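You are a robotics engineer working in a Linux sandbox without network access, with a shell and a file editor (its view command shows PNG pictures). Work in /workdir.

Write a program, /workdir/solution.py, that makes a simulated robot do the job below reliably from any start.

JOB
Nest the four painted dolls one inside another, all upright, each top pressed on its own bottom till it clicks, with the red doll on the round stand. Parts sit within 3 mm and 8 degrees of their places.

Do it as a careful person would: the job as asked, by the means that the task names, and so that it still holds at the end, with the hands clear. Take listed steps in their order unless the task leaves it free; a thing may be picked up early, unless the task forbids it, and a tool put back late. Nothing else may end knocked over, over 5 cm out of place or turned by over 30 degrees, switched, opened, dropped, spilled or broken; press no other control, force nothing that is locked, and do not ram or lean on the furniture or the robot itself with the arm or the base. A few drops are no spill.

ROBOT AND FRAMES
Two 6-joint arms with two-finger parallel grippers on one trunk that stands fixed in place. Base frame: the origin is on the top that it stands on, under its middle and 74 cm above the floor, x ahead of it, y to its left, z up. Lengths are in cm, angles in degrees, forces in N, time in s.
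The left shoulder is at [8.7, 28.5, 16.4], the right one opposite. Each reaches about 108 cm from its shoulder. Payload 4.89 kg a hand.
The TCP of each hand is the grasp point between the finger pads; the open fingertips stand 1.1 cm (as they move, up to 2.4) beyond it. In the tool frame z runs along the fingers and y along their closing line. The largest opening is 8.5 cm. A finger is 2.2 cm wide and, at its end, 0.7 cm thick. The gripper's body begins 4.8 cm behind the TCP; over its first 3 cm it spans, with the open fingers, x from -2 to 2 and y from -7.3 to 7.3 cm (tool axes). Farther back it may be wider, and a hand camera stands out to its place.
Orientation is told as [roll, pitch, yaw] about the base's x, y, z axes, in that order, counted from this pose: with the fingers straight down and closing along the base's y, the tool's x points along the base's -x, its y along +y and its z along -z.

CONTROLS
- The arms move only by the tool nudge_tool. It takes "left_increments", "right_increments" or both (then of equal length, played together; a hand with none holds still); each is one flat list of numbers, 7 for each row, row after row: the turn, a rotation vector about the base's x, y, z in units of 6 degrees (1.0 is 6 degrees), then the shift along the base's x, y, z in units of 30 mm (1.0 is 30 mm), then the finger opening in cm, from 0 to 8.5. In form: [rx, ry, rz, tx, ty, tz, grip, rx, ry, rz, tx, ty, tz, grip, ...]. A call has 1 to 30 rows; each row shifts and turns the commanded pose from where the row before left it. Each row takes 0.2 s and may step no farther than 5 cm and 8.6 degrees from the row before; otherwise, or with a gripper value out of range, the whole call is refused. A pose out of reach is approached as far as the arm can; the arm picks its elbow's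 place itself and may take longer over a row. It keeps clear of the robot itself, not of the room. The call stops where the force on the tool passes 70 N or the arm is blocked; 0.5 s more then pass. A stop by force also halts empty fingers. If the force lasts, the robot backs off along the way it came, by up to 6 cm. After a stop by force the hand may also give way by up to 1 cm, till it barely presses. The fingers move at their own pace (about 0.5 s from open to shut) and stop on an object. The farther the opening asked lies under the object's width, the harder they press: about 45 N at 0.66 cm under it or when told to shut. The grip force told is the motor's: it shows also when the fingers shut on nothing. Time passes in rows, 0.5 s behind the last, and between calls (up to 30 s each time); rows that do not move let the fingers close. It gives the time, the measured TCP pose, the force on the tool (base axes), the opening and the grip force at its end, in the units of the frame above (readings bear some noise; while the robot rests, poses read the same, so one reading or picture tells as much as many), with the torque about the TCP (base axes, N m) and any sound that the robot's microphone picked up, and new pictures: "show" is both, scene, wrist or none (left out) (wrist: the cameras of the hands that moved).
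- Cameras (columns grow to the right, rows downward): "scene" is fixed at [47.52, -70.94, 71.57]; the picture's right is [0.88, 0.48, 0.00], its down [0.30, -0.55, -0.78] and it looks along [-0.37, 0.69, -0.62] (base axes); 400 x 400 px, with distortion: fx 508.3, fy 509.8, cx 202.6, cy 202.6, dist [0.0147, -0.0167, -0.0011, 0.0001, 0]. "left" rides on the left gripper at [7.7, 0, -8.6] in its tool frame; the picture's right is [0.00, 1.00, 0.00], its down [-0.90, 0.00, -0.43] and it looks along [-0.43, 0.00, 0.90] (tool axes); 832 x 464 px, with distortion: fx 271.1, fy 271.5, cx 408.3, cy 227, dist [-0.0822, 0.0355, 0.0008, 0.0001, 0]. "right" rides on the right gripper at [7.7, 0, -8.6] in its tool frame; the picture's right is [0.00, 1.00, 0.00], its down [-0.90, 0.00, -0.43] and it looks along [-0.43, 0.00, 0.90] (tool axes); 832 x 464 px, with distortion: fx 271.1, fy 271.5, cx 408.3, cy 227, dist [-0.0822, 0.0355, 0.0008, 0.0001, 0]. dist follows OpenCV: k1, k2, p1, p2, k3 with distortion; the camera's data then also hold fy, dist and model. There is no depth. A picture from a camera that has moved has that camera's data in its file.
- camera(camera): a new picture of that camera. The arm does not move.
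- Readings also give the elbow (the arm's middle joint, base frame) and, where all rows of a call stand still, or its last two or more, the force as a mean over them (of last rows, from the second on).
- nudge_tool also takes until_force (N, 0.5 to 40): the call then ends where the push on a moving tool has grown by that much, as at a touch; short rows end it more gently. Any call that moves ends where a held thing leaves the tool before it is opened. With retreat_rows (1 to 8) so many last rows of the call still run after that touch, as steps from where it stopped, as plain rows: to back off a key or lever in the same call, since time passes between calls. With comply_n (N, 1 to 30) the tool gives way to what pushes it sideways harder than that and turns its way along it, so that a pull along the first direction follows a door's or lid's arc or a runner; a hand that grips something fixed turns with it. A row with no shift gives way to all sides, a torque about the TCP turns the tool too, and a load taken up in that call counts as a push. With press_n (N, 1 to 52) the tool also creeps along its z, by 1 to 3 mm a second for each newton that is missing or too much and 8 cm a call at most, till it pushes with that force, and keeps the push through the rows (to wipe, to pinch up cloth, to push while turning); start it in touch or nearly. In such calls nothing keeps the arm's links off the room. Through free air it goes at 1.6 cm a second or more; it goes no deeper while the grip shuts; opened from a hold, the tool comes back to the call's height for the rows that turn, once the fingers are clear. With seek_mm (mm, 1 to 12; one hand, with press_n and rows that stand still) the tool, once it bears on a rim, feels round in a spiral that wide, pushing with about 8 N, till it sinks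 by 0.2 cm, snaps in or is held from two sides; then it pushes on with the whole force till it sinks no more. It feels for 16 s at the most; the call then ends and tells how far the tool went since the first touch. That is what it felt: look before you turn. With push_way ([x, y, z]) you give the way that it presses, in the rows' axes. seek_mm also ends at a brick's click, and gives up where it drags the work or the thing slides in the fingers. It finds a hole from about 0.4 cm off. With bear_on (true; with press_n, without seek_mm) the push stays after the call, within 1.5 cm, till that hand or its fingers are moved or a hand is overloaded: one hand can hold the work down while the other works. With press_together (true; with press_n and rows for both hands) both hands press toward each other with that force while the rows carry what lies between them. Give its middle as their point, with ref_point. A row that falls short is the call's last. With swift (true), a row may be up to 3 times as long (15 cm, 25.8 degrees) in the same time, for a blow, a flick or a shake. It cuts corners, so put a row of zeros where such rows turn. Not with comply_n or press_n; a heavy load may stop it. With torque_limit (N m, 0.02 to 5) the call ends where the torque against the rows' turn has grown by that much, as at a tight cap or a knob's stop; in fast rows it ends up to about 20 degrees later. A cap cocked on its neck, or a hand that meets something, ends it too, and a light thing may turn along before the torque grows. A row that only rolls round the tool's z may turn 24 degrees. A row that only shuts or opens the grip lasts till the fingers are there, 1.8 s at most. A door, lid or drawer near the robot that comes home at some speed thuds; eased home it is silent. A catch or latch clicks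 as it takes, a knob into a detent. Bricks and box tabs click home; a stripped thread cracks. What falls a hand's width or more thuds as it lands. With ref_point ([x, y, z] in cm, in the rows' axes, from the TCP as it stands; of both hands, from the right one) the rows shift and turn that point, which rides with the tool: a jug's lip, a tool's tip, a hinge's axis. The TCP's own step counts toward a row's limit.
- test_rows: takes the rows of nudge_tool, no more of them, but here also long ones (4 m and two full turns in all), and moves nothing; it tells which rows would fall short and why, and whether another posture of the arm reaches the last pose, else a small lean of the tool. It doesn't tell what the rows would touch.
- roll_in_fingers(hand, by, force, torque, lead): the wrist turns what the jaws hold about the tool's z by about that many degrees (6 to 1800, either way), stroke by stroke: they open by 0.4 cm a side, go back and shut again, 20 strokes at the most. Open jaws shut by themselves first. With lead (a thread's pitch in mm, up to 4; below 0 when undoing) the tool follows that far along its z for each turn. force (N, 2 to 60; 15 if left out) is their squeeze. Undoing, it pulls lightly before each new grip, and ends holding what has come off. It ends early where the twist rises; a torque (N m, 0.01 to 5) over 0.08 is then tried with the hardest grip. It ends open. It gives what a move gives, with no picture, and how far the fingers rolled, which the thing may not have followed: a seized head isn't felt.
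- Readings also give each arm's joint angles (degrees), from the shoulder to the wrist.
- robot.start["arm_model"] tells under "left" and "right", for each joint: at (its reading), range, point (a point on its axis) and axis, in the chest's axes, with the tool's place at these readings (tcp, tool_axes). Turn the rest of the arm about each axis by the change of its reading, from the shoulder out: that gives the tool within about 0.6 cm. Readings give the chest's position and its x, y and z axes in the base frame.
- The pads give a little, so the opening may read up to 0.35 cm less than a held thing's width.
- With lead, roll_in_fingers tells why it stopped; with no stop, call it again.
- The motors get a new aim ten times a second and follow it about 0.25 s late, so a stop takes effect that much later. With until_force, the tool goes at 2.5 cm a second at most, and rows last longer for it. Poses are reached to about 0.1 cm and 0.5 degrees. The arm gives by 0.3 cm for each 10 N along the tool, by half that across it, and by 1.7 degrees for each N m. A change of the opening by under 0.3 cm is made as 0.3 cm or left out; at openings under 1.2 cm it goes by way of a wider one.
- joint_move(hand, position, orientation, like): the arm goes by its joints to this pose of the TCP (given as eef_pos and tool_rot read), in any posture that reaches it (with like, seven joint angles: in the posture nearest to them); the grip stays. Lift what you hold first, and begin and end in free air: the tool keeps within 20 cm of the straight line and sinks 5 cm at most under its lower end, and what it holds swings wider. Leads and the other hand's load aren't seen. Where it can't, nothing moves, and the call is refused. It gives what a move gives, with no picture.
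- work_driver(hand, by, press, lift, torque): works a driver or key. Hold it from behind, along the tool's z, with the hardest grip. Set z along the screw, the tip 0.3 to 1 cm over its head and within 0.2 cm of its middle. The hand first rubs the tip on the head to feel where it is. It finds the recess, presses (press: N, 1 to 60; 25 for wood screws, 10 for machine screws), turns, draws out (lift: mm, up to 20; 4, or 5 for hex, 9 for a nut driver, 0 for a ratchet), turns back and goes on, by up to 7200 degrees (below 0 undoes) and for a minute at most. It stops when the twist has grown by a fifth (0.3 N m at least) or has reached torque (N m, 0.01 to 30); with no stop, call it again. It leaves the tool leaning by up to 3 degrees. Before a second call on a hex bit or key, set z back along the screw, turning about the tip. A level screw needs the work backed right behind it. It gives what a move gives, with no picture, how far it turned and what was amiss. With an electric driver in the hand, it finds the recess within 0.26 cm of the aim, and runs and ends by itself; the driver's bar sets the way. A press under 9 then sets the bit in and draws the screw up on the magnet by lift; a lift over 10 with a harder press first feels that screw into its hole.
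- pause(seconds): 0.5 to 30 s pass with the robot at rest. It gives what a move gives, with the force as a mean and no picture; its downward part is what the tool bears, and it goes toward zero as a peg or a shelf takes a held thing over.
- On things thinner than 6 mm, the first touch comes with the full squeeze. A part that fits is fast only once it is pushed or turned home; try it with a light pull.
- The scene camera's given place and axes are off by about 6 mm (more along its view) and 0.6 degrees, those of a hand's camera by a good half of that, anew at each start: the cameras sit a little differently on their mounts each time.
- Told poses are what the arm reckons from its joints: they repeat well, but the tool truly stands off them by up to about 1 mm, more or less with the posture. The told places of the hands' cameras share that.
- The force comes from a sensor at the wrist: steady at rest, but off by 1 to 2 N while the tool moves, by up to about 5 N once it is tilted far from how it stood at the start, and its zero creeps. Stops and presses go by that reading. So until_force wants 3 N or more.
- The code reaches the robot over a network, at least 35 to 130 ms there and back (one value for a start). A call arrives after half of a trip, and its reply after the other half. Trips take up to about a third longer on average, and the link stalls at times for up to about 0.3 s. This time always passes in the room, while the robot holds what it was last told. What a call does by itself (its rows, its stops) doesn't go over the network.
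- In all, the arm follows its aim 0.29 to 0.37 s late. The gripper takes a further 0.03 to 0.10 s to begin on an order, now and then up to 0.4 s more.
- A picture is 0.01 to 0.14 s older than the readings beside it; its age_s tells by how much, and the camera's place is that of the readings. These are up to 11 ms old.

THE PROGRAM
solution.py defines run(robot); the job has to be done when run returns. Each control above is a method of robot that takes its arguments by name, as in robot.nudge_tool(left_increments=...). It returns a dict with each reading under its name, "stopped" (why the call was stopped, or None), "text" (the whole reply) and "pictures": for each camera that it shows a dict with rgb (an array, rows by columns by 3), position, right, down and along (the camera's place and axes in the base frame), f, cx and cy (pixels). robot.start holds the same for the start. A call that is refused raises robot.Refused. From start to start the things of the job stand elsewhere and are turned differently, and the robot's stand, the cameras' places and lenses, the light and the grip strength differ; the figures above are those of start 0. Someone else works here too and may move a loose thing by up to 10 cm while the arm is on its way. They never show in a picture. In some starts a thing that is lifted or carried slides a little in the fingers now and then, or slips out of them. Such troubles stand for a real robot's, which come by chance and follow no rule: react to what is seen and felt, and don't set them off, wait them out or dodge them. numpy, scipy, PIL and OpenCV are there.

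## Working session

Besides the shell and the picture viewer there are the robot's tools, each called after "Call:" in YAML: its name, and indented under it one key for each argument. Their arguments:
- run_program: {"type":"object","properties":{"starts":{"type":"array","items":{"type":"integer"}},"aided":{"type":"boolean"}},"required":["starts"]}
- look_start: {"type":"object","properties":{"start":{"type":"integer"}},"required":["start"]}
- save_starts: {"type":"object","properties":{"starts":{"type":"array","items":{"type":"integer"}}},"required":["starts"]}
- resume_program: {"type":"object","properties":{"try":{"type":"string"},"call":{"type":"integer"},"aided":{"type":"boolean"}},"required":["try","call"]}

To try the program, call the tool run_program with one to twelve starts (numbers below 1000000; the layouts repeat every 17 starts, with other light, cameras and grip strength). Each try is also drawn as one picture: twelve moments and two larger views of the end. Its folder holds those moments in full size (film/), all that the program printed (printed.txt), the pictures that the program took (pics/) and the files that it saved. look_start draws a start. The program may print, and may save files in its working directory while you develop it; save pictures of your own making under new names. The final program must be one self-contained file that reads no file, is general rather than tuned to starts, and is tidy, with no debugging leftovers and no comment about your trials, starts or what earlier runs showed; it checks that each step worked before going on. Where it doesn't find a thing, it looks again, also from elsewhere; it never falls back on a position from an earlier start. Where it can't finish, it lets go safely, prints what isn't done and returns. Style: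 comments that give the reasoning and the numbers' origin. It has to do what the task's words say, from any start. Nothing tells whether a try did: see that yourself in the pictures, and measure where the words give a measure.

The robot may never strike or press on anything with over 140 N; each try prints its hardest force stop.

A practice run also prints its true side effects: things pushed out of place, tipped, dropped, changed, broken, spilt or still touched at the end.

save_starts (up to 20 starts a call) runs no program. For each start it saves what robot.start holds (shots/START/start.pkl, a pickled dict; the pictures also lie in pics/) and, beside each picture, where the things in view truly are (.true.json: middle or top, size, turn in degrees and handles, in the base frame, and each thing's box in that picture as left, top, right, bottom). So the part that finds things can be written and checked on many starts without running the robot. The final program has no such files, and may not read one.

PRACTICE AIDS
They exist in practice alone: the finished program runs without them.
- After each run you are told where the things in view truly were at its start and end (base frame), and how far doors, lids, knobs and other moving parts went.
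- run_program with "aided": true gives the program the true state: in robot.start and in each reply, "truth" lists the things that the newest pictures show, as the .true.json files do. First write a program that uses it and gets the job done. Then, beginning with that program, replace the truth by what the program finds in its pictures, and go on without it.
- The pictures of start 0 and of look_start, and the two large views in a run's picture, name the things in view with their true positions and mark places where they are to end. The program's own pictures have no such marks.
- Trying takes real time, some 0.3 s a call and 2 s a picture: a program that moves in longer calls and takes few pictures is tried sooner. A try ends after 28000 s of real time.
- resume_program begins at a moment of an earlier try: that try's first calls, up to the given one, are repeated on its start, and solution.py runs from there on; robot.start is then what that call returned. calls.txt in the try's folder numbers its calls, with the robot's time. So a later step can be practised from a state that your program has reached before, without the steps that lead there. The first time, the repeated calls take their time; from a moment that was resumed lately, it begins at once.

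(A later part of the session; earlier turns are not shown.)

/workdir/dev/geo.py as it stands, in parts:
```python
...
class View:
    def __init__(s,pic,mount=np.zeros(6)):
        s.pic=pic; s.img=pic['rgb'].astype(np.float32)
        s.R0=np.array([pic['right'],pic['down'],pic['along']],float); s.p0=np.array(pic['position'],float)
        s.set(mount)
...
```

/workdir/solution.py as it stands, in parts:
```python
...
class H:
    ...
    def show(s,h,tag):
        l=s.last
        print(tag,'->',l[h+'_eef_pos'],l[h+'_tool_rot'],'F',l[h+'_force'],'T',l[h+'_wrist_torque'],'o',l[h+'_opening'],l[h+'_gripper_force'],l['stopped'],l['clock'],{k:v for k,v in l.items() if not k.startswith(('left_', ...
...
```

View /tmp/a.png

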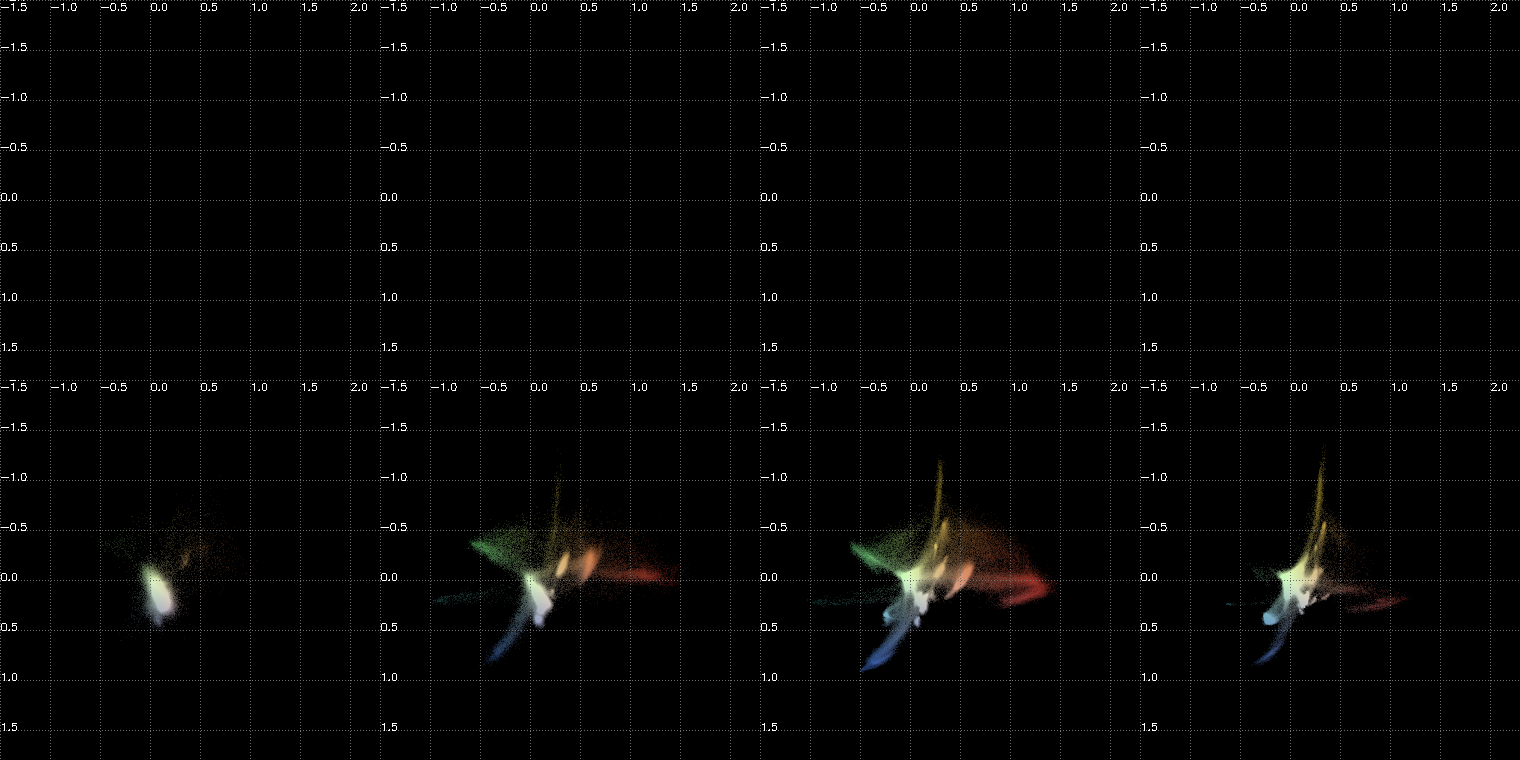

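```bash
cd /workdir/dev
cat > p1_vision.py <<'EOF'
"""Nest four painted dolls and leave them on the round stand.

The dolls are closed from the inside out: a doll sticks out of the next
bottom and can be held by its head, while fingers would not fit between two
bottoms. Every part is a turned shape of known outline. It is found by its
colours and then measured by fitting that outline to the edges in a hand
camera's picture. A loop picks the next step from what was last seen, so a
part that was moved or dropped is simply looked for and handled again.

Lengths are in cm, angles in degrees, forces in N, all in the base frame.
"""
import itertools

import cv2
import numpy as np
from scipy.optimize import least_squares
from scipy.spatial.transform import Rotation

UP = np.array([0.0, 0.0, 1.0])


def unit(vectors):
    return vectors / np.linalg.norm(vectors, axis=-1, keepdims=True)


def level_distance(a, b):
    return float(np.hypot(a[0] - b[0], a[1] - b[1]))


def angle_between(a, b):
    return float(np.degrees(np.arccos(np.clip(np.dot(a, b), -1, 1))))


def frames_about(axes):
    """Right-handed frames (as columns) whose third axis is the given one."""
    helper = np.where(np.abs(axes[..., :1]) < 0.8, [1.0, 0, 0], [0, 1.0, 0])
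    second = unit(np.cross(axes, helper))
    return np.stack([np.cross(second, axes), second, axes], axis=-1)


# --------------------------------------------------------------------------
# The parts
# --------------------------------------------------------------------------

# What a pixel can show. Grey stands for the robot, the floor and the like.
GREY, TABLE, YELLOW, GREEN, BLUE, RED, WOOD, HOLLOW, BROWN = range(9)

# Measures of the parts, taken from side views of them. All four dolls share
# one outline, given as (radius / greatest radius, height / full height).
DOLL_SIZES = {YELLOW: ("yellow", 1.04, 4.0), GREEN: ("green", 1.66, 6.6),
              BLUE: ("blue", 2.28, 9.2), RED: ("red", 2.90, 11.8)}
DOLL_OUTLINE = np.array([
    (0.66, 0.00), (0.80, 0.06), (0.91, 0.14), (0.97, 0.23), (0.99, 0.32),
    (0.99, 0.42), (0.97, 0.49), (0.90, 0.56), (0.77, 0.63), (0.70, 0.69),
    (0.70, 0.77), (0.66, 0.84), (0.57, 0.90), (0.44, 0.95), (0.25, 0.985)])
SEAM = 0.42          # top meets bottom at this share of the height
LIP_HEIGHT = 0.5     # the bare cone above the seam, on which the top sits
LIP_TAPER = 0.28     # it narrows by this much, which guides the top home
WALL = 0.48          # greatest radius less the radius of the mouth
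FLOOR = 0.4          # thickness of a bottom's floor, found by touch
STAND_OUTLINE = [(5.36, 0.0), (5.36, 0.73), (4.38, 1.92)]
STAND_SEAT = 1.65    # height of the recess's floor, found by touch
STAND_TABS = 7.4     # its two brass tabs reach this far from its middle


class Grip:
    """Where a part is held: the height of its widest ring there, the width
    of that ring, and how far the fingertips go past it."""

    def __init__(self, height, width, depth):
        self.height, self.width, self.depth = height, width, depth


class Shape:
    """A turned part, with its origin in the middle of its lower face.

    coats gives the colour of each stretch of the outline, the two end faces
    included. mouth is the (radius, height) of a bottom's opening."""

    def __init__(self, name, paint, outline, coats, grips=(), mouth=None):
        self.name, self.paint = name, paint
        self.grips, self.mouth = grips, mouth
        outline = np.asarray(outline, float)
        self.radius, self.height = outline.max(axis=0)
        self.profile = np.vstack([(0, 0), outline, (0, self.height)])
        step = np.diff(self.profile, axis=0)
        self.lengths = np.linalg.norm(step, axis=1)
        self.slopes = unit(np.column_stack([step[:, 1], -step[:, 0]]))
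        self._scatter_spots(np.asarray(coats))

    def _scatter_spots(self, coats, count=360):
        """Spots of equal area all over the skin, on a golden-angle spiral."""
        radii = self.profile[:, 0]
        areas = np.pi * self.lengths * (radii[:-1] + radii[1:])
        share = (np.arange(count) + 0.5) / count * areas.sum()
        stretch = np.searchsorted(np.cumsum(areas), share)
        part = 1 - (np.cumsum(areas)[stretch] - share) / areas[stretch]
        r0, r1 = radii[stretch], radii[stretch + 1]
        radius = np.sqrt(r0 ** 2 + part * (r1 ** 2 - r0 ** 2))
        along = stretch + part * (r0 + r1) / (r0 + radius)
        turn = np.arange(count) * np.pi * (3 - np.sqrt(5))
        self.spots = self.points(along, turn)
        self.spot_normals = self._swing(self.slopes[stretch], turn)
        self.spot_coats = coats[stretch]
        self.spot_area = areas.sum() / count

    @staticmethod
    def _swing(flat, turn):
        return np.column_stack([flat[:, 0] * np.cos(turn),
                                flat[:, 0] * np.sin(turn), flat[:, 1]])

    def points(self, along, turn):
        """Points of the skin; along counts the profile's corners."""
        corners = np.arange(len(self.profile))
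        flat = [np.interp(along, corners, c) for c in self.profile.T]
        return self._swing(np.column_stack(flat), turn)

    def depth_below_origin(self, axes):
        """How far the lowest point lies under the origin, for these axes."""
        upright = np.asarray(axes)[..., 2:]
        radii, heights = self.profile.T
        lean = np.sqrt(np.maximum(0, 1 - upright ** 2))
        return (radii * lean - heights * upright).max(axis=-1)

    def hides(self, eye, points, slack):
        """Which points the body, grown by slack, hides from the eye."""
        rays = unit(points - eye)
        nearest = rays @ (UP * self.height / 2 - eye)
        reach = np.hypot(self.radius, self.height / 2) + slack
        steps = nearest[:, None] + np.linspace(-reach, reach, 48)
        walk = eye + steps[..., None] * rays[:, None]
        radii, heights = self.profile[1:-1].T
        inside = (np.hypot(walk[..., 0], walk[..., 1])
                  < np.interp(walk[..., 2], heights, radii) + slack)
        inside &= np.abs(walk[..., 2] - self.height / 2) < self.height / 2 + slack
        if slack > 0:       # another body hides only what lies behind it
            inside &= steps < np.linalg.norm(points - eye, axis=1)[:, None]
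        return inside.any(axis=1)

    def contour(self, eye, spacing=0.12):
        """The outline as the eye sees it: points, their outward directions,
        and which of them belong to the mouth rather than to the skin.

        A sight line grazes each conical stretch along two straight lines;
        arcs of the corner rings join them."""
        bearing, span = np.arctan2(eye[1], eye[0]), np.hypot(eye[0], eye[1])
        offset = (self.slopes * (self.profile[:-1] - (0, eye[2]))).sum(axis=1)
        cosine = offset / np.maximum(self.slopes[:, 0] * span, 1e-9)
        graze = np.arccos(np.clip(cosine, -1, 1))
        marks = []
        for i, length in enumerate(self.lengths):
            sweep = graze[i] - graze[i - 1] if i else 0
            count = int(round(sweep * self.profile[i, 0] / spacing))
            marks += [(i, graze[i] - sweep * (k + 0.5) / count)
                      for k in range(count)]
            count = int(round(length / spacing)) if abs(cosine[i]) < 1 else 0
            marks += [(i + (k + 0.5) / count, graze[i]) for k in range(count)]
        along, turn = np.array(marks).T
        along, turn = np.tile(along, 2), bearing + np.concatenate([turn, -turn])
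        points = self.points(along, turn)
        keep = ~self.hides(eye, points, -0.03)
        points, turn = points[keep], turn[keep]
        outward = points - UP * self.height / 2
        skin = len(points)
        if self.mouth and eye[2] > self.mouth[1] + 1:
            ring = np.arange(0, 2 * np.pi, spacing / self.mouth[0])
            rim = self._swing(np.tile(self.mouth, (len(ring), 1)), ring)
            points, turn = np.vstack([points, rim]), np.concatenate([turn, ring])
            outward = np.vstack([outward, rim * (1, 1, 0)])
        tangent = np.column_stack([-np.sin(turn), np.cos(turn), 0 * turn])
        normals = unit(np.cross(tangent, points - eye))
        normals *= np.sign((normals * outward).sum(axis=1))[:, None]
        return points, normals, np.arange(len(points)) >= skin


def doll_shapes(paint):
    """The whole doll, its top and its bottom."""
    name, radius, height = DOLL_SIZES[paint]
    outline = np.vstack([DOLL_OUTLINE, (0.04, 1.0)]) * (radius, height)
    seam = SEAM * height
    upper = outline[outline[:, 1] > seam - 0.01] - (0, seam)
    lower = outline[outline[:, 1] < seam + 0.01]
    lip = (radius - LIP_TAPER, seam + LIP_HEIGHT)
    mouth = (radius - WALL, seam + LIP_HEIGHT)

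    # The head is widest at 0.76 of the height and the fingertips end in the
    # neck, where the shoulders back them up under a push. The belly is a
    # short cylinder below the seam.
    def head(cut):
        return Grip(0.76 * height - cut, 1.43 * radius, 0.105 * height)
    belly = Grip(0.37 * height, 2 * radius, 0.08 * height)
    return (Shape(f"{name} doll", paint, outline, [paint] * (len(outline) + 1),
                  (head(0), belly)),
            Shape(f"{name} top", paint, upper, [HOLLOW] + [paint] * len(upper),
                  (head(seam),)),
            Shape(f"{name} bottom", paint, np.vstack([lower, lip, mouth]),
                  [paint] * len(lower) + [WOOD, WOOD, HOLLOW], (belly,), mouth))


DOLL, TOP, BOTTOM = ({paint: doll_shapes(paint)[i] for paint in DOLL_SIZES}
                     for i in range(3))
STAND = Shape("stand", BROWN, STAND_OUTLINE, [BROWN] * 4)


class Body:
    """A shape somewhere: its origin and the direction of its axis."""

    def __init__(self, shape, origin, axis=UP):
        self.shape = shape
        self.origin, self.axis = np.array(origin, float), np.array(axis, float)

    @property
    def middle(self):
        return self.origin + self.axis * self.shape.height / 2

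    @property
    def tilt(self):
        return angle_between(self.axis, UP)

    @property
    def lowest(self):
        return self.origin[2] - self.shape.depth_below_origin(self.axis)

    @property
    def highest(self):
        return self.origin[2] + self.shape.depth_below_origin(-self.axis)

    def to_own(self, points):
        return (points - self.origin) @ frames_about(self.axis)

    def from_own(self, points):
        return self.origin + points @ frames_about(self.axis).T

    def moved(self, turn, shift):
        return Body(self.shape, turn @ self.origin + shift, turn @ self.axis)

    def distance(self, points):
        """From points to the cylinder that encloses the shape."""
        own = self.to_own(points)
        half = self.shape.height / 2
        radial = np.hypot(own[..., 0], own[..., 1]) - self.shape.radius
        axial = np.abs(own[..., 2] - half) - half
        return (np.hypot(np.maximum(radial, 0), np.maximum(axial, 0))
                + np.minimum(np.maximum(radial, axial), 0))


# --------------------------------------------------------------------------
# Pictures
# --------------------------------------------------------------------------

def _evidence_table():
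    """How much a pixel's colour (column) speaks for a coat (row)."""
    table = np.full((9, 9), -0.4)       # faces, flowers, things in front
    table[:, GREY], table[:, TABLE] = 0.0, -1.0
    table[YELLOW:RED + 1, YELLOW:RED + 1] = -1.0
    table[GREEN:RED + 1, YELLOW] = 0.0  # each doll has yellow trimmings
    table[RED, BROWN] = table[BROWN, HOLLOW] = table[HOLLOW, BROWN] = 0.0
    table[WOOD, HOLLOW] = 0.0           # a lip in the shade
    np.fill_diagonal(table, 1.0)
    return table


EVIDENCE = _evidence_table()


class View:
    """A picture with its camera. mount corrects the camera's told place by
    a shift (cm) and a turn (radians) in its own axes."""

    def __init__(self, picture, mount=np.zeros(6)):
        self.picture = picture
        self.rgb = picture["rgb"].astype(np.float32)
        self.remount(mount)
        smooth = cv2.GaussianBlur(self.rgb, (0, 0), 0.7) + 4
        self.table_colour = self._table_colour(smooth)
        self.colours = self._classify(smooth / self.table_colour)

    def remount(self, mount):
        told = np.array([self.picture[k] for k in ("right", "down", "along")])
        self.axes = Rotation.from_rotvec(mount[3:]).as_matrix() @ told
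        self.eye = np.array(self.picture["position"]) + mount[:3] @ told

    def project(self, points):
        """Pixels of points; what is behind the lens lands far outside."""
        lens = self.picture
        x, y, z = np.moveaxis((points - self.eye) @ self.axes.T, -1, 0)
        x, y = x / np.maximum(z, 1e-3), y / np.maximum(z, 1e-3)
        k1, k2, p1, p2, k3 = lens["dist"]
        r2 = np.minimum(x * x + y * y, 5.0)     # beyond the picture's corners
        gain = 1 + r2 * (k1 + r2 * (k2 + r2 * k3))
        u = x * gain + 2 * p1 * x * y + p2 * (r2 + 2 * x * x)
        v = y * gain + 2 * p2 * x * y + p1 * (r2 + 2 * y * y)
        return np.stack([lens["f"] * u + lens["cx"],
                         lens["fy"] * v + lens["cy"]], axis=-1)

    def on_level(self, pixels, height):
        """Where the sight lines of pixels meet a level plane."""
        lens = self.picture
        matrix = np.array([[lens["f"], 0, lens["cx"]],
                           [0, lens["fy"], lens["cy"]], [0, 0, 1]])
        flat = cv2.undistortPoints(np.reshape(pixels, (-1, 1, 2)).astype(float),
                                   matrix, np.array(lens["dist"], float))[:, 0]
        rays = np.column_stack([flat, np.ones(len(flat))]) @ self.axes
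        drop = np.minimum(rays[:, 2:], -1e-3)
        return self.eye + rays * (height - self.eye[2]) / drop

    def shows(self, pixels, border=0):
        size = np.array(self.rgb.shape[1::-1]) - 1
        return ((pixels >= border) & (pixels <= size - border)).all(axis=-1)

    def colours_at(self, pixels):
        inside = self.shows(pixels)
        u, v = np.moveaxis(np.rint(pixels * inside[..., None]).astype(int), -1, 0)
        return np.where(inside, self.colours[v, u], GREY)

    def _table_colour(self, smooth):
        """The commonest colour between the arms' feet. Dividing by it takes
        out the light's and the camera's tint and brightness."""
        v, u = np.mgrid[0:smooth.shape[0]:6, 0:smooth.shape[1]:6].reshape(2, -1)
        x, y, _ = self.on_level(np.column_stack([u, v]), 0).T
        between = (x > -10) & (x < 58) & (np.abs(y) < 42)
        colours = smooth[v, u][between if between.sum() > 200 else ...]
        light = colours.sum(axis=1)
        colours = colours[light > 0.5 * np.percentile(light, 85)]
        tints = np.log(colours[:, [0, 2]] / colours[:, [1]])
        trials = tints[::max(1, len(tints) // 100)]
        near = np.linalg.norm(tints - trials[:, None], axis=2) < 0.08
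        return np.median(colours[near[near.sum(axis=1).argmax()]], axis=0)

    @staticmethod
    def _classify(ratio):
        """The bounds lie in the gaps between the clusters that the coats
        form in log(red / green) and log(blue / green), with the table at 0."""
        red = np.log(ratio[..., 0] / ratio[..., 1])
        blue = np.log(ratio[..., 2] / ratio[..., 1])
        light = ratio.mean(axis=2)
        warm = (red > 0.21) & (blue > -0.42) & (blue < 0.3 * red + 0.05)
        rules = [
            (RED, (red > 0.72) & (blue > -0.55)),
            (YELLOW, (blue < -0.62) & (red > 0.05)),
            (GREEN, (red < -0.22) & (blue < 0.02)),
            (BLUE, (red < -0.08) & (blue > 0.5)),
            (TABLE, (red + 0.8 * blue < 0.16) & (np.abs(red) < 0.24)
             & (np.abs(blue) < 0.4) & (light > 0.35)),
            (BROWN, warm & (red > 0.42)),
            (WOOD, warm & (light > 0.68) & (blue > -0.28)),
            (HOLLOW, warm & (light <= 0.68))]
        return np.select([rule for _, rule in rules],
                         [colour for colour, _ in rules], GREY).astype(np.uint8)

    def blobs(self, colours, height, least_area):
        """The middles of patches of these colours, put at a given height."""
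        mask = np.isin(self.colours, colours).astype(np.uint8)
        mask = cv2.morphologyEx(mask, cv2.MORPH_CLOSE, np.ones((3, 3)))
        _, _, stats, middles = cv2.connectedComponentsWithStats(mask)
        if len(middles) < 2:
            return np.empty((0, 3))
        places = self.on_level(middles[1:], height)
        scale = (places - self.eye) @ self.axes[2] / self.picture["f"]
        areas = stats[1:, cv2.CC_STAT_AREA]
        return places[(areas >= 10) & (areas * scale ** 2 > least_area)]

    def edges(self, body, reach, screens=()):
        """Edges within reach (pixels) of the body's contour: the contour's
        points in the body's frame, the edges' pixels and their normals, and
        how many points were tried. screens are bodies that may hide it."""
        own, normals, mouth = body.shape.contour(body.to_own(self.eye))
        points = body.from_own(own)
        pixels = self.project(points)
        across = unit(self.project(body.from_own(own + 0.02 * normals)) - pixels)
        tried = self.shows(pixels, reach + 3)
        for screen in screens:
            tried &= ~screen.shape.hides(screen.to_own(self.eye),
                                         screen.to_own(points), 0.12)
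        steps = np.arange(-reach - 1.25, reach + 1.3, 0.25)
        lines = pixels[:, None] + steps[:, None] * across[:, None]
        aside = (across[:, ::-1] * (1, -1))[:, None]
        seen = sum(cv2.remap(self.rgb, (lines + k * aside).astype(np.float32),
                             None, cv2.INTER_LINEAR) for k in (-1, 0, 1)) / 3
        # The fingers are far darker than the table, and hide what they touch.
        tried &= mouth | (seen[:, -1].sum(axis=1) > 0.35 * self.table_colour.sum())
        seen = (seen / self.table_colour) ** GAMMA
        # Shadows only darken the table, so along the skin tint counts for
        # more than brightness, and the outermost clear edge is taken.
        seen -= 0.7 * seen.mean(axis=2, keepdims=True) * ~mouth[:, None, None]
        slope = np.linalg.norm(seen[:, 6:] - seen[:, :-6], axis=2)
        before, here, after = slope[:, :-4], slope[:, 2:-2], slope[:, 4:]
        least = np.where(mouth, 0.9, 0.35) * here.max(axis=1)
        peaks = ((here >= slope[:, 1:-3]) & (here > slope[:, 3:-1])
                 & (here > np.maximum(least, 0.05)[:, None]))
        best = np.arange(len(own)), peaks.shape[1] - 1 - peaks[:, ::-1].argmax(axis=1)
        bend = np.minimum(before[best] - 2 * here[best] + after[best], -1e-6)
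        offset = steps[5:-5][best[1]] + np.clip(
            0.25 * (before[best] - after[best]) / bend, -0.25, 0.25)
        found = tried & peaks.any(axis=1)
        edges = pixels + offset[:, None] * across
        return own[found], edges[found], across[found], int(tried.sum())


GAMMA = 1.0

# --------------------------------------------------------------------------
# Finding and measuring
# --------------------------------------------------------------------------

def match(shape, origins, axes, views, spots=...):
    """For each pose, how well the pictures' colours agree with the shape:
    near 1 for a full match, 0 if hidden, -1 on the bare table."""
    frames = frames_about(axes).transpose(0, 2, 1)
    points = origins[:, None] + shape.spots[spots] @ frames
    normals = shape.spot_normals[spots] @ frames
    agreed, area = 0.0, 20.0     # a few pixels alone shall not convince
    for view in views:
        sight = view.eye - points
        depth = np.maximum(-sight @ view.axes[2], 1.0)
        pixels = view.project(points)
        weight = (np.maximum(0, (normals * sight).sum(axis=2)) / depth ** 3
                  * shape.spot_area * view.picture["f"] ** 2 * view.shows(pixels))
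        evidence = EVIDENCE[shape.spot_coats[spots], view.colours_at(pixels)]
        agreed = agreed + (weight * evidence).sum(axis=1)
        area = area + weight.sum(axis=1)
    return agreed / area


def agreement(body, views, spots=...):
    return float(match(body.shape, body.origin[None], body.axis[None],
                       views, spots)[0])


def settle(body, views, shift, lean=0.0, rise=0.0, spots=...):
    """The best matching pose near the body's, by a narrowing random search,
    and its score. Without rise its lowest point keeps its height."""
    shape, rng = body.shape, np.random.default_rng(0)
    middle, axis = body.middle, body.axis
    rounds, count = (9, 90) if lean else (5, 40)
    for narrowing in 0.68 ** np.arange(rounds):
        noise = rng.normal(size=(2, count, 3)) * narrowing
        noise[:, 0] = 0
        axes = unit(axis + noise[0] * np.radians(lean))
        origins = middle + noise[1] * (shift, shift, rise) - axes * shape.height / 2
        resting = shape.depth_below_origin(axes)
        origins[:, 2] = (np.maximum(origins[:, 2], resting) if rise
                         else resting + body.lowest)
        scores = match(shape, origins, axes, views, spots)
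        best = np.argsort(-scores)[:4]
        axis = unit(axes[best].mean(axis=0))
        middle = origins[best].mean(axis=0) + axis * shape.height / 2
    return Body(shape, origins[best[0]], axes[best[0]]), float(scores[best[0]])


def misfit(view, body, own, edges, across):
    return ((view.project(body.from_own(own)) - edges) * across).sum(axis=1)


def measure(body, views, rise=0.0, lean=0.0, screens=(), reach=5):
    """The body fitted to the edges, and the share of its contour that lies
    within a pixel of one. rise and lean tell how unsure its height and its
    axis are; at 0 they stay as they are."""
    spread = np.array([0.5, 0.5, rise, np.radians(lean), np.radians(lean)])
    frame = frames_about(body.axis)

    def posed(values):
        change = values * spread
        axis = unit(body.axis + frame[:, :2] @ change[3:])
        return Body(body.shape, body.middle + change[:3]
                    - axis * body.shape.height / 2, axis)

    def misfits(values):
        return np.concatenate([misfit(view, posed(values), *trace[:3])
                               for view, trace in zip(views, traces)])

    values = np.zeros(5)
    for pixels in (reach, 3, 2):
        traces = [view.edges(posed(values), pixels, screens) for view in views]
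        if sum(len(trace[0]) for trace in traces) < 12:
            return body, 0.0
        values = least_squares(lambda v: np.concatenate([misfits(v), v]), values,
                               loss="cauchy", f_scale=pixels / 4, max_nfev=12).x
    close = (np.abs(misfits(values)) < 1).sum()
    return posed(values), close / sum(trace[3] for trace in traces)


def candidates(shape, views, fallen):
    """(score, body) for each place on the table where the shape may be,
    the best first. With fallen it may also lie or stand on its head."""
    colours = [shape.paint] + ([WOOD, HOLLOW] if shape.mouth else [])
    places = []
    for view in views:
        for place in view.blobs(colours, 0.6 * shape.height, 0.5 * shape.radius ** 2):
            # The arms reach no farther than this.
            if (-25 < place[0] < 75 and abs(place[1]) < 70
                    and all(level_distance(place, p) > 1 for p in places)):
                places.append(place)
    stances = [(UP[None], 0.0)]
    if fallen:
        turns = np.radians(np.arange(0, 360, 20))
        stances.append((np.column_stack([np.cos(turns), np.sin(turns), 0 * turns]), 10.0))
        if shape.mouth:
            stances.append((-UP[None], 0.0))
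    found = []
    for place, (axes, lean) in itertools.product(places, stances):
        origins = place - axes * shape.height / 2
        origins[:, 2] = shape.depth_below_origin(axes)
        scores = match(shape, origins, axes, views)
        for i in np.argsort(-scores)[:3]:
            if scores[i] > -0.45:
                body, score = settle(Body(shape, origins[i], axes[i]), views, 0.9, lean)
                found.append((score, body))
    return sorted(found, key=lambda entry: -entry[0])


def calibrate(views, stand):
    """The camera's mount and the stand, from views of it from all sides.
    Also gives the typical misfit in pixels."""
    # The mount is off by about 0.4 cm and 0.35 degrees, says its maker.
    spread = np.array([0.4] * 3 + [np.radians(0.35)] * 3 + [1.0] * 2)

    def solution(values):
        change = values * spread
        for view in views:
            view.remount(change[:6])
        return change[:6], Body(STAND, stand.origin + (*change[6:], 0))

    def misfits(values):
        body = solution(values)[1]
        return np.concatenate([misfit(view, body, *trace[:3])
                               for view, trace in zip(views, traces)] + [values])

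    values = np.zeros(8)
    guesses = [settle(stand, [view], 0.6)[0] for view in views]
    for reach in (9, 5, 3, 2):
        traces = [view.edges(body, reach) for view, body in zip(views, guesses)]
        values = least_squares(misfits, values, loss="cauchy",
                               f_scale=reach / 4, max_nfev=20).x
        guesses = [solution(values)[1]] * len(views)
    return *solution(values), float(np.median(np.abs(misfits(values))))


EOF
cat > t_detect.py <<'EOF'
import pickle,glob,time,sys
from p1_vision import *
PAL=np.array([(128,128,128),(0,0,0),(0,255,255),(0,255,0),(255,0,0),(0,0,255),(200,230,255),(120,0,120),(30,90,170)],np.uint8)
NAMES={'little yellow doll':DOLL[YELLOW]}
for p in (GREEN,BLUE,RED):
    n=DOLL_SIZES[p][0]; NAMES[n+' doll top']=TOP[p]; NAMES[n+' doll bottom']=BOTTOM[p]
if __name__=='__main__':
  ims=[]
  for d in sorted(glob.glob('../runs/008_*')):
    L=pickle.load(open(d+'/log.pkl','rb')); t0=time.time()
    V=[View(o['pictures'][c]) for a,c,o in L if a=='survey']
    T={t['name']:t for t in L[0][2]['truth']}
    line=d[-8:]
    for n,s in list(NAMES.items())+[('stand',STAND)]:
        c=candidates(s,V,False)
        if not c: line+=' NONE'; continue
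        b=c[0][1]; other=[x for x,y in c if level_distance(y.origin,b.origin)>3]
        line+=f" {c[0][0]:.2f}/{other[0] if other else -1:.2f}/"+(f"{level_distance(b.origin,T[n]['centre']):.1f}" if n in T else str(b.origin[:2].round(1)))
    print(line,round(time.time()-t0,1))
    if len(ims)<6:
        k=[3,4,1,5,8,9][len(ims)]; v=View(L[k][2]['pictures'][L[k][1]]); im=np.zeros((464,832,3),np.uint8); im[:v.colours.shape[0],:v.colours.shape[1]]=PAL[v.colours]; ims.append(im[:400,:750])
  cv2.imwrite('/tmp/a.png',np.vstack([np.hstack(ims[i*2:i*2+2]) for i in range(3)]))
EOF
python3 t_detect.py
```

```text
8_start0 0.13/-1.00/0.3 0.26/-0.17/0.2 0.58/0.07/26.4 0.33/-1.00/0.1 0.50/0.03/0.1 0.67/-1.00/0.2 0.02/0.00/69.6 0.90/-1.00/[14.5  9.9] 1.9
8_start2 0.11/0.05/0.2 0.42/0.26/0.1 0.38/0.29/36.7 0.45/-1.00/0.0 0.40/0.28/49.4 0.45/-1.00/0.1 0.43/0.06/0.3 0.72/-1.00/[30.4  9.8] 1.7
_start20 0.18/-1.00/0.1 0.13/-1.00/0.4 0.53/0.28/13.0 0.54/-1.00/0.1 0.52/0.31/0.1 0.44/-1.00/0.1 0.35/-0.00/0.3 0.80/-1.00/[32.3 10.2] 1.3
_start21 0.17/-1.00/0.7 0.23/-1.00/0.6 0.32/0.30/36.7 0.47/-1.00/0.6 0.36/0.30/56.6 0.57/-1.00/0.6 0.39/0.00/0.4 0.75/-1.00/[32.2  9.7] 1.3
_start22 0.22/-1.00/0.5 -0.11/-1.00/0.5 0.48/0.41/21.7 0.60/-1.00/0.5 0.43/0.36/13.8 0.54/-1.00/0.3 0.45/0.01/0.4 0.90/-1.00/[25.1 -0.3] 1.4
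_start23 0.30/-1.00/0.1 0.29/-1.00/0.1 0.43/0.38/18.9 0.42/-1.00/0.2 0.53/0.32/27.6 0.53/-1.00/0.1 0.41/-0.00/0.3 0.89/-1.00/[20.5  4.9] 1.1
_start25 0.28/-1.00/0.7 0.06/-1.00/0.4 0.38/0.35/32.8 0.34/-1.00/0.8 0.43/0.36/13.3 0.66/-1.00/0.6 0.43/-0.01/0.6 0.92/-1.00/[24.5  3.3] 1.3
_start27 0.22/0.10/0.3 0.17/0.08/0.6 0.41/0.36/26.7 0.61/-1.00/0.1 0.48/0.39/32.6 0.66/-1.00/0.4 0.53/-0.05/0.3 0.79/-1.00/[30.3 10.3] 1.5
_start28 0.37/0.09/0.1 0.14/0.03/0.2 0.27/0.27/35.2 0.54/-1.00/0.1 0.45/0.36/0.2 0.78/-1.00/0.1 0.53/0.01/0.1 0.91/-1.00/[30.4 14.9] 1.2
_start29 0.30/-1.00/0.3 0.20/-0.05/0.1 0.47/0.44/10.6 0.34/-1.00/0.1 0.54/0.51/13.6 0.52/-1.00/0.1 0.56/0.05/0.0 0.89/-1.00/[30.4 -0.1] 1.5
_start30 -0.01/-1.00/0.3 0.12/-1.00/0.3 0.20/0.05/19.9 0.43/-1.00/0.4 0.23/0.04/0.2 0.67/-0.16/0.1 0.13/0.04/1.7 0.79/-1.00/[30.3 -5.2] 1.5
8_start7 0.23/-1.00/0.2 0.54/-0.15/0.2 0.50/0.23/17.6 0.63/-1.00/0.2 0.45/0.26/0.1 0.56/-1.00/0.1 0.41/0.05/0.4 0.90/-1.00/[24.3 -0.1] 1.5
```

View /tmp/a.png

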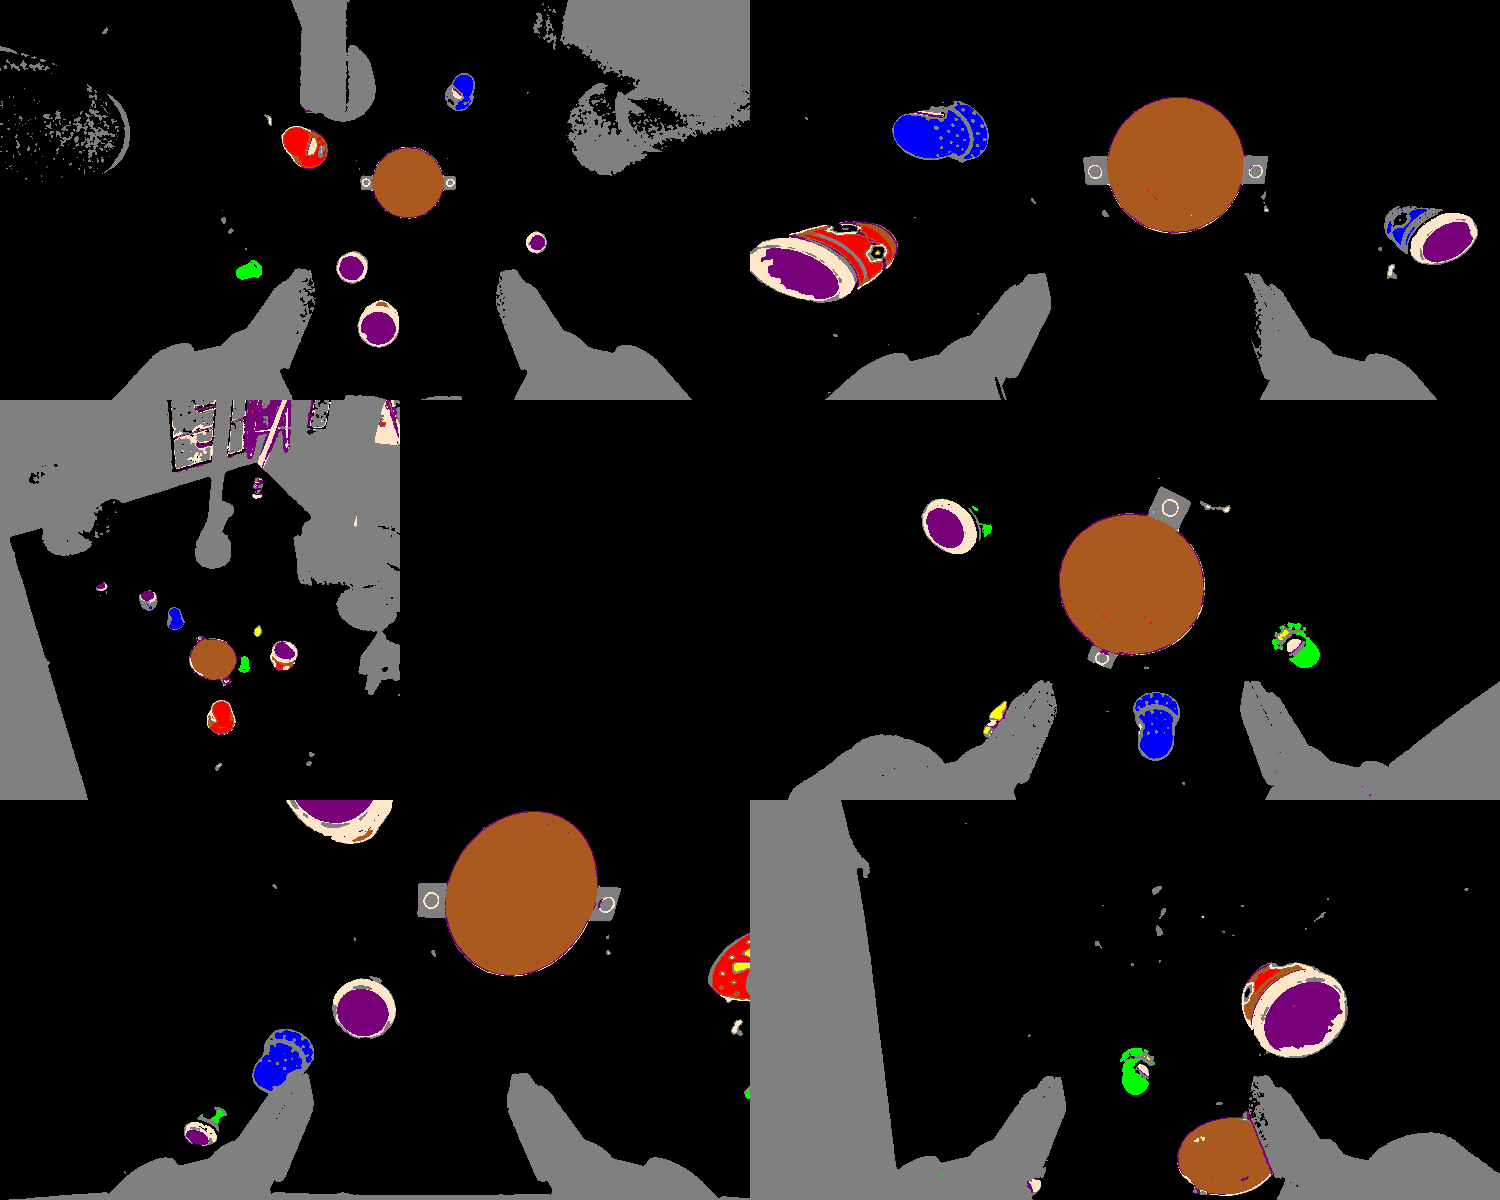

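```bash
cd /workdir; ls -la . dev runs | head -80
```

```text
.:
total 32
drwxr-xr-x  7 agent agent 4096 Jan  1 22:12 .
drwxr-xr-x 22 root  root  4096 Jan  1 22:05 ..
drwxr-xr-x  2 agent agent 4096 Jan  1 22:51 dev
drwxr-xr-x  2 agent agent 4096 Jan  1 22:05 pics
drwxr-xr-x 20 agent agent 4096 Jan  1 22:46 runs
drwxr-xr-x 19 agent agent 4096 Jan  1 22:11 shots
-rw-r--r--  1 agent agent 2681 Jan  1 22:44 solution.py
drwxr-xr-x  3 agent agent 4096 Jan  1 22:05 start0

dev:
total 72
drwxr-xr-x 2 agent agent  4096 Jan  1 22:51 .
drwxr-xr-x 7 agent agent  4096 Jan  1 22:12 ..
-rw-r--r-- 1 agent agent  1816 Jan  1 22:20 base.py
-rw-r--r-- 1 agent agent  1404 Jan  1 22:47 chroma.py
-rw-r--r-- 1 agent agent  2652 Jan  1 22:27 fit.pkl
-rw-r--r-- 1 agent agent  4390 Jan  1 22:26 fitprof.py
-rw-r--r-- 1 agent agent  3758 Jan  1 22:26 geo.py
-rw-r--r-- 1 agent agent   505 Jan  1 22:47 mont.py
-rw-r--r-- 1 agent agent 25103 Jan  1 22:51 p1_vision.py
-rw-r--r-- 1 agent agent  1303 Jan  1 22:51 t_detect.py

runs:
total 80
drwxr-xr-x 20 agent agent 4096 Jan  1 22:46 .
drwxr-xr-x  7 agent agent 4096 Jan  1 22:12 ..
drwxr-xr-x  4 agent agent 4096 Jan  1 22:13 002_start9
drwxr-xr-x  4 agent agent 4096 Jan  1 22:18 003_start1
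drwxr-xr-x  4 agent agent 4096 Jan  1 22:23 004_start1
drwxr-xr-x  4 agent agent 4096 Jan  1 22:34 005_start16
drwxr-xr-x  4 agent agent 4096 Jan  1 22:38 006_start0
drwxr-xr-x  4 agent agent 4096 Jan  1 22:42 007_start0
drwxr-xr-x  4 agent agent 4096 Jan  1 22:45 008_start0
drwxr-xr-x  4 agent agent 4096 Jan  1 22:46 008_start2
drwxr-xr-x  4 agent agent 4096 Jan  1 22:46 008_start20
drwxr-xr-x  4 agent agent 4096 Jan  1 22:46 008_start21
drwxr-xr-x  4 agent agent 4096 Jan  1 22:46 008_start22
drwxr-xr-x  4 agent agent 4096 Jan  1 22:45 008_start23
drwxr-xr-x  4 agent agent 4096 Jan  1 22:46 008_start25
drwxr-xr-x  4 agent agent 4096 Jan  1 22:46 008_start27
drwxr-xr-x  4 agent agent 4096 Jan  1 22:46 008_start28
drwxr-xr-x  4 agent agent 4096 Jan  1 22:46 008_start29
drwxr-xr-x  4 agent agent 4096 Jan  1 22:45 008_start30
drwxr-xr-x  4 agent agent 4096 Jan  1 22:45 008_start7
```

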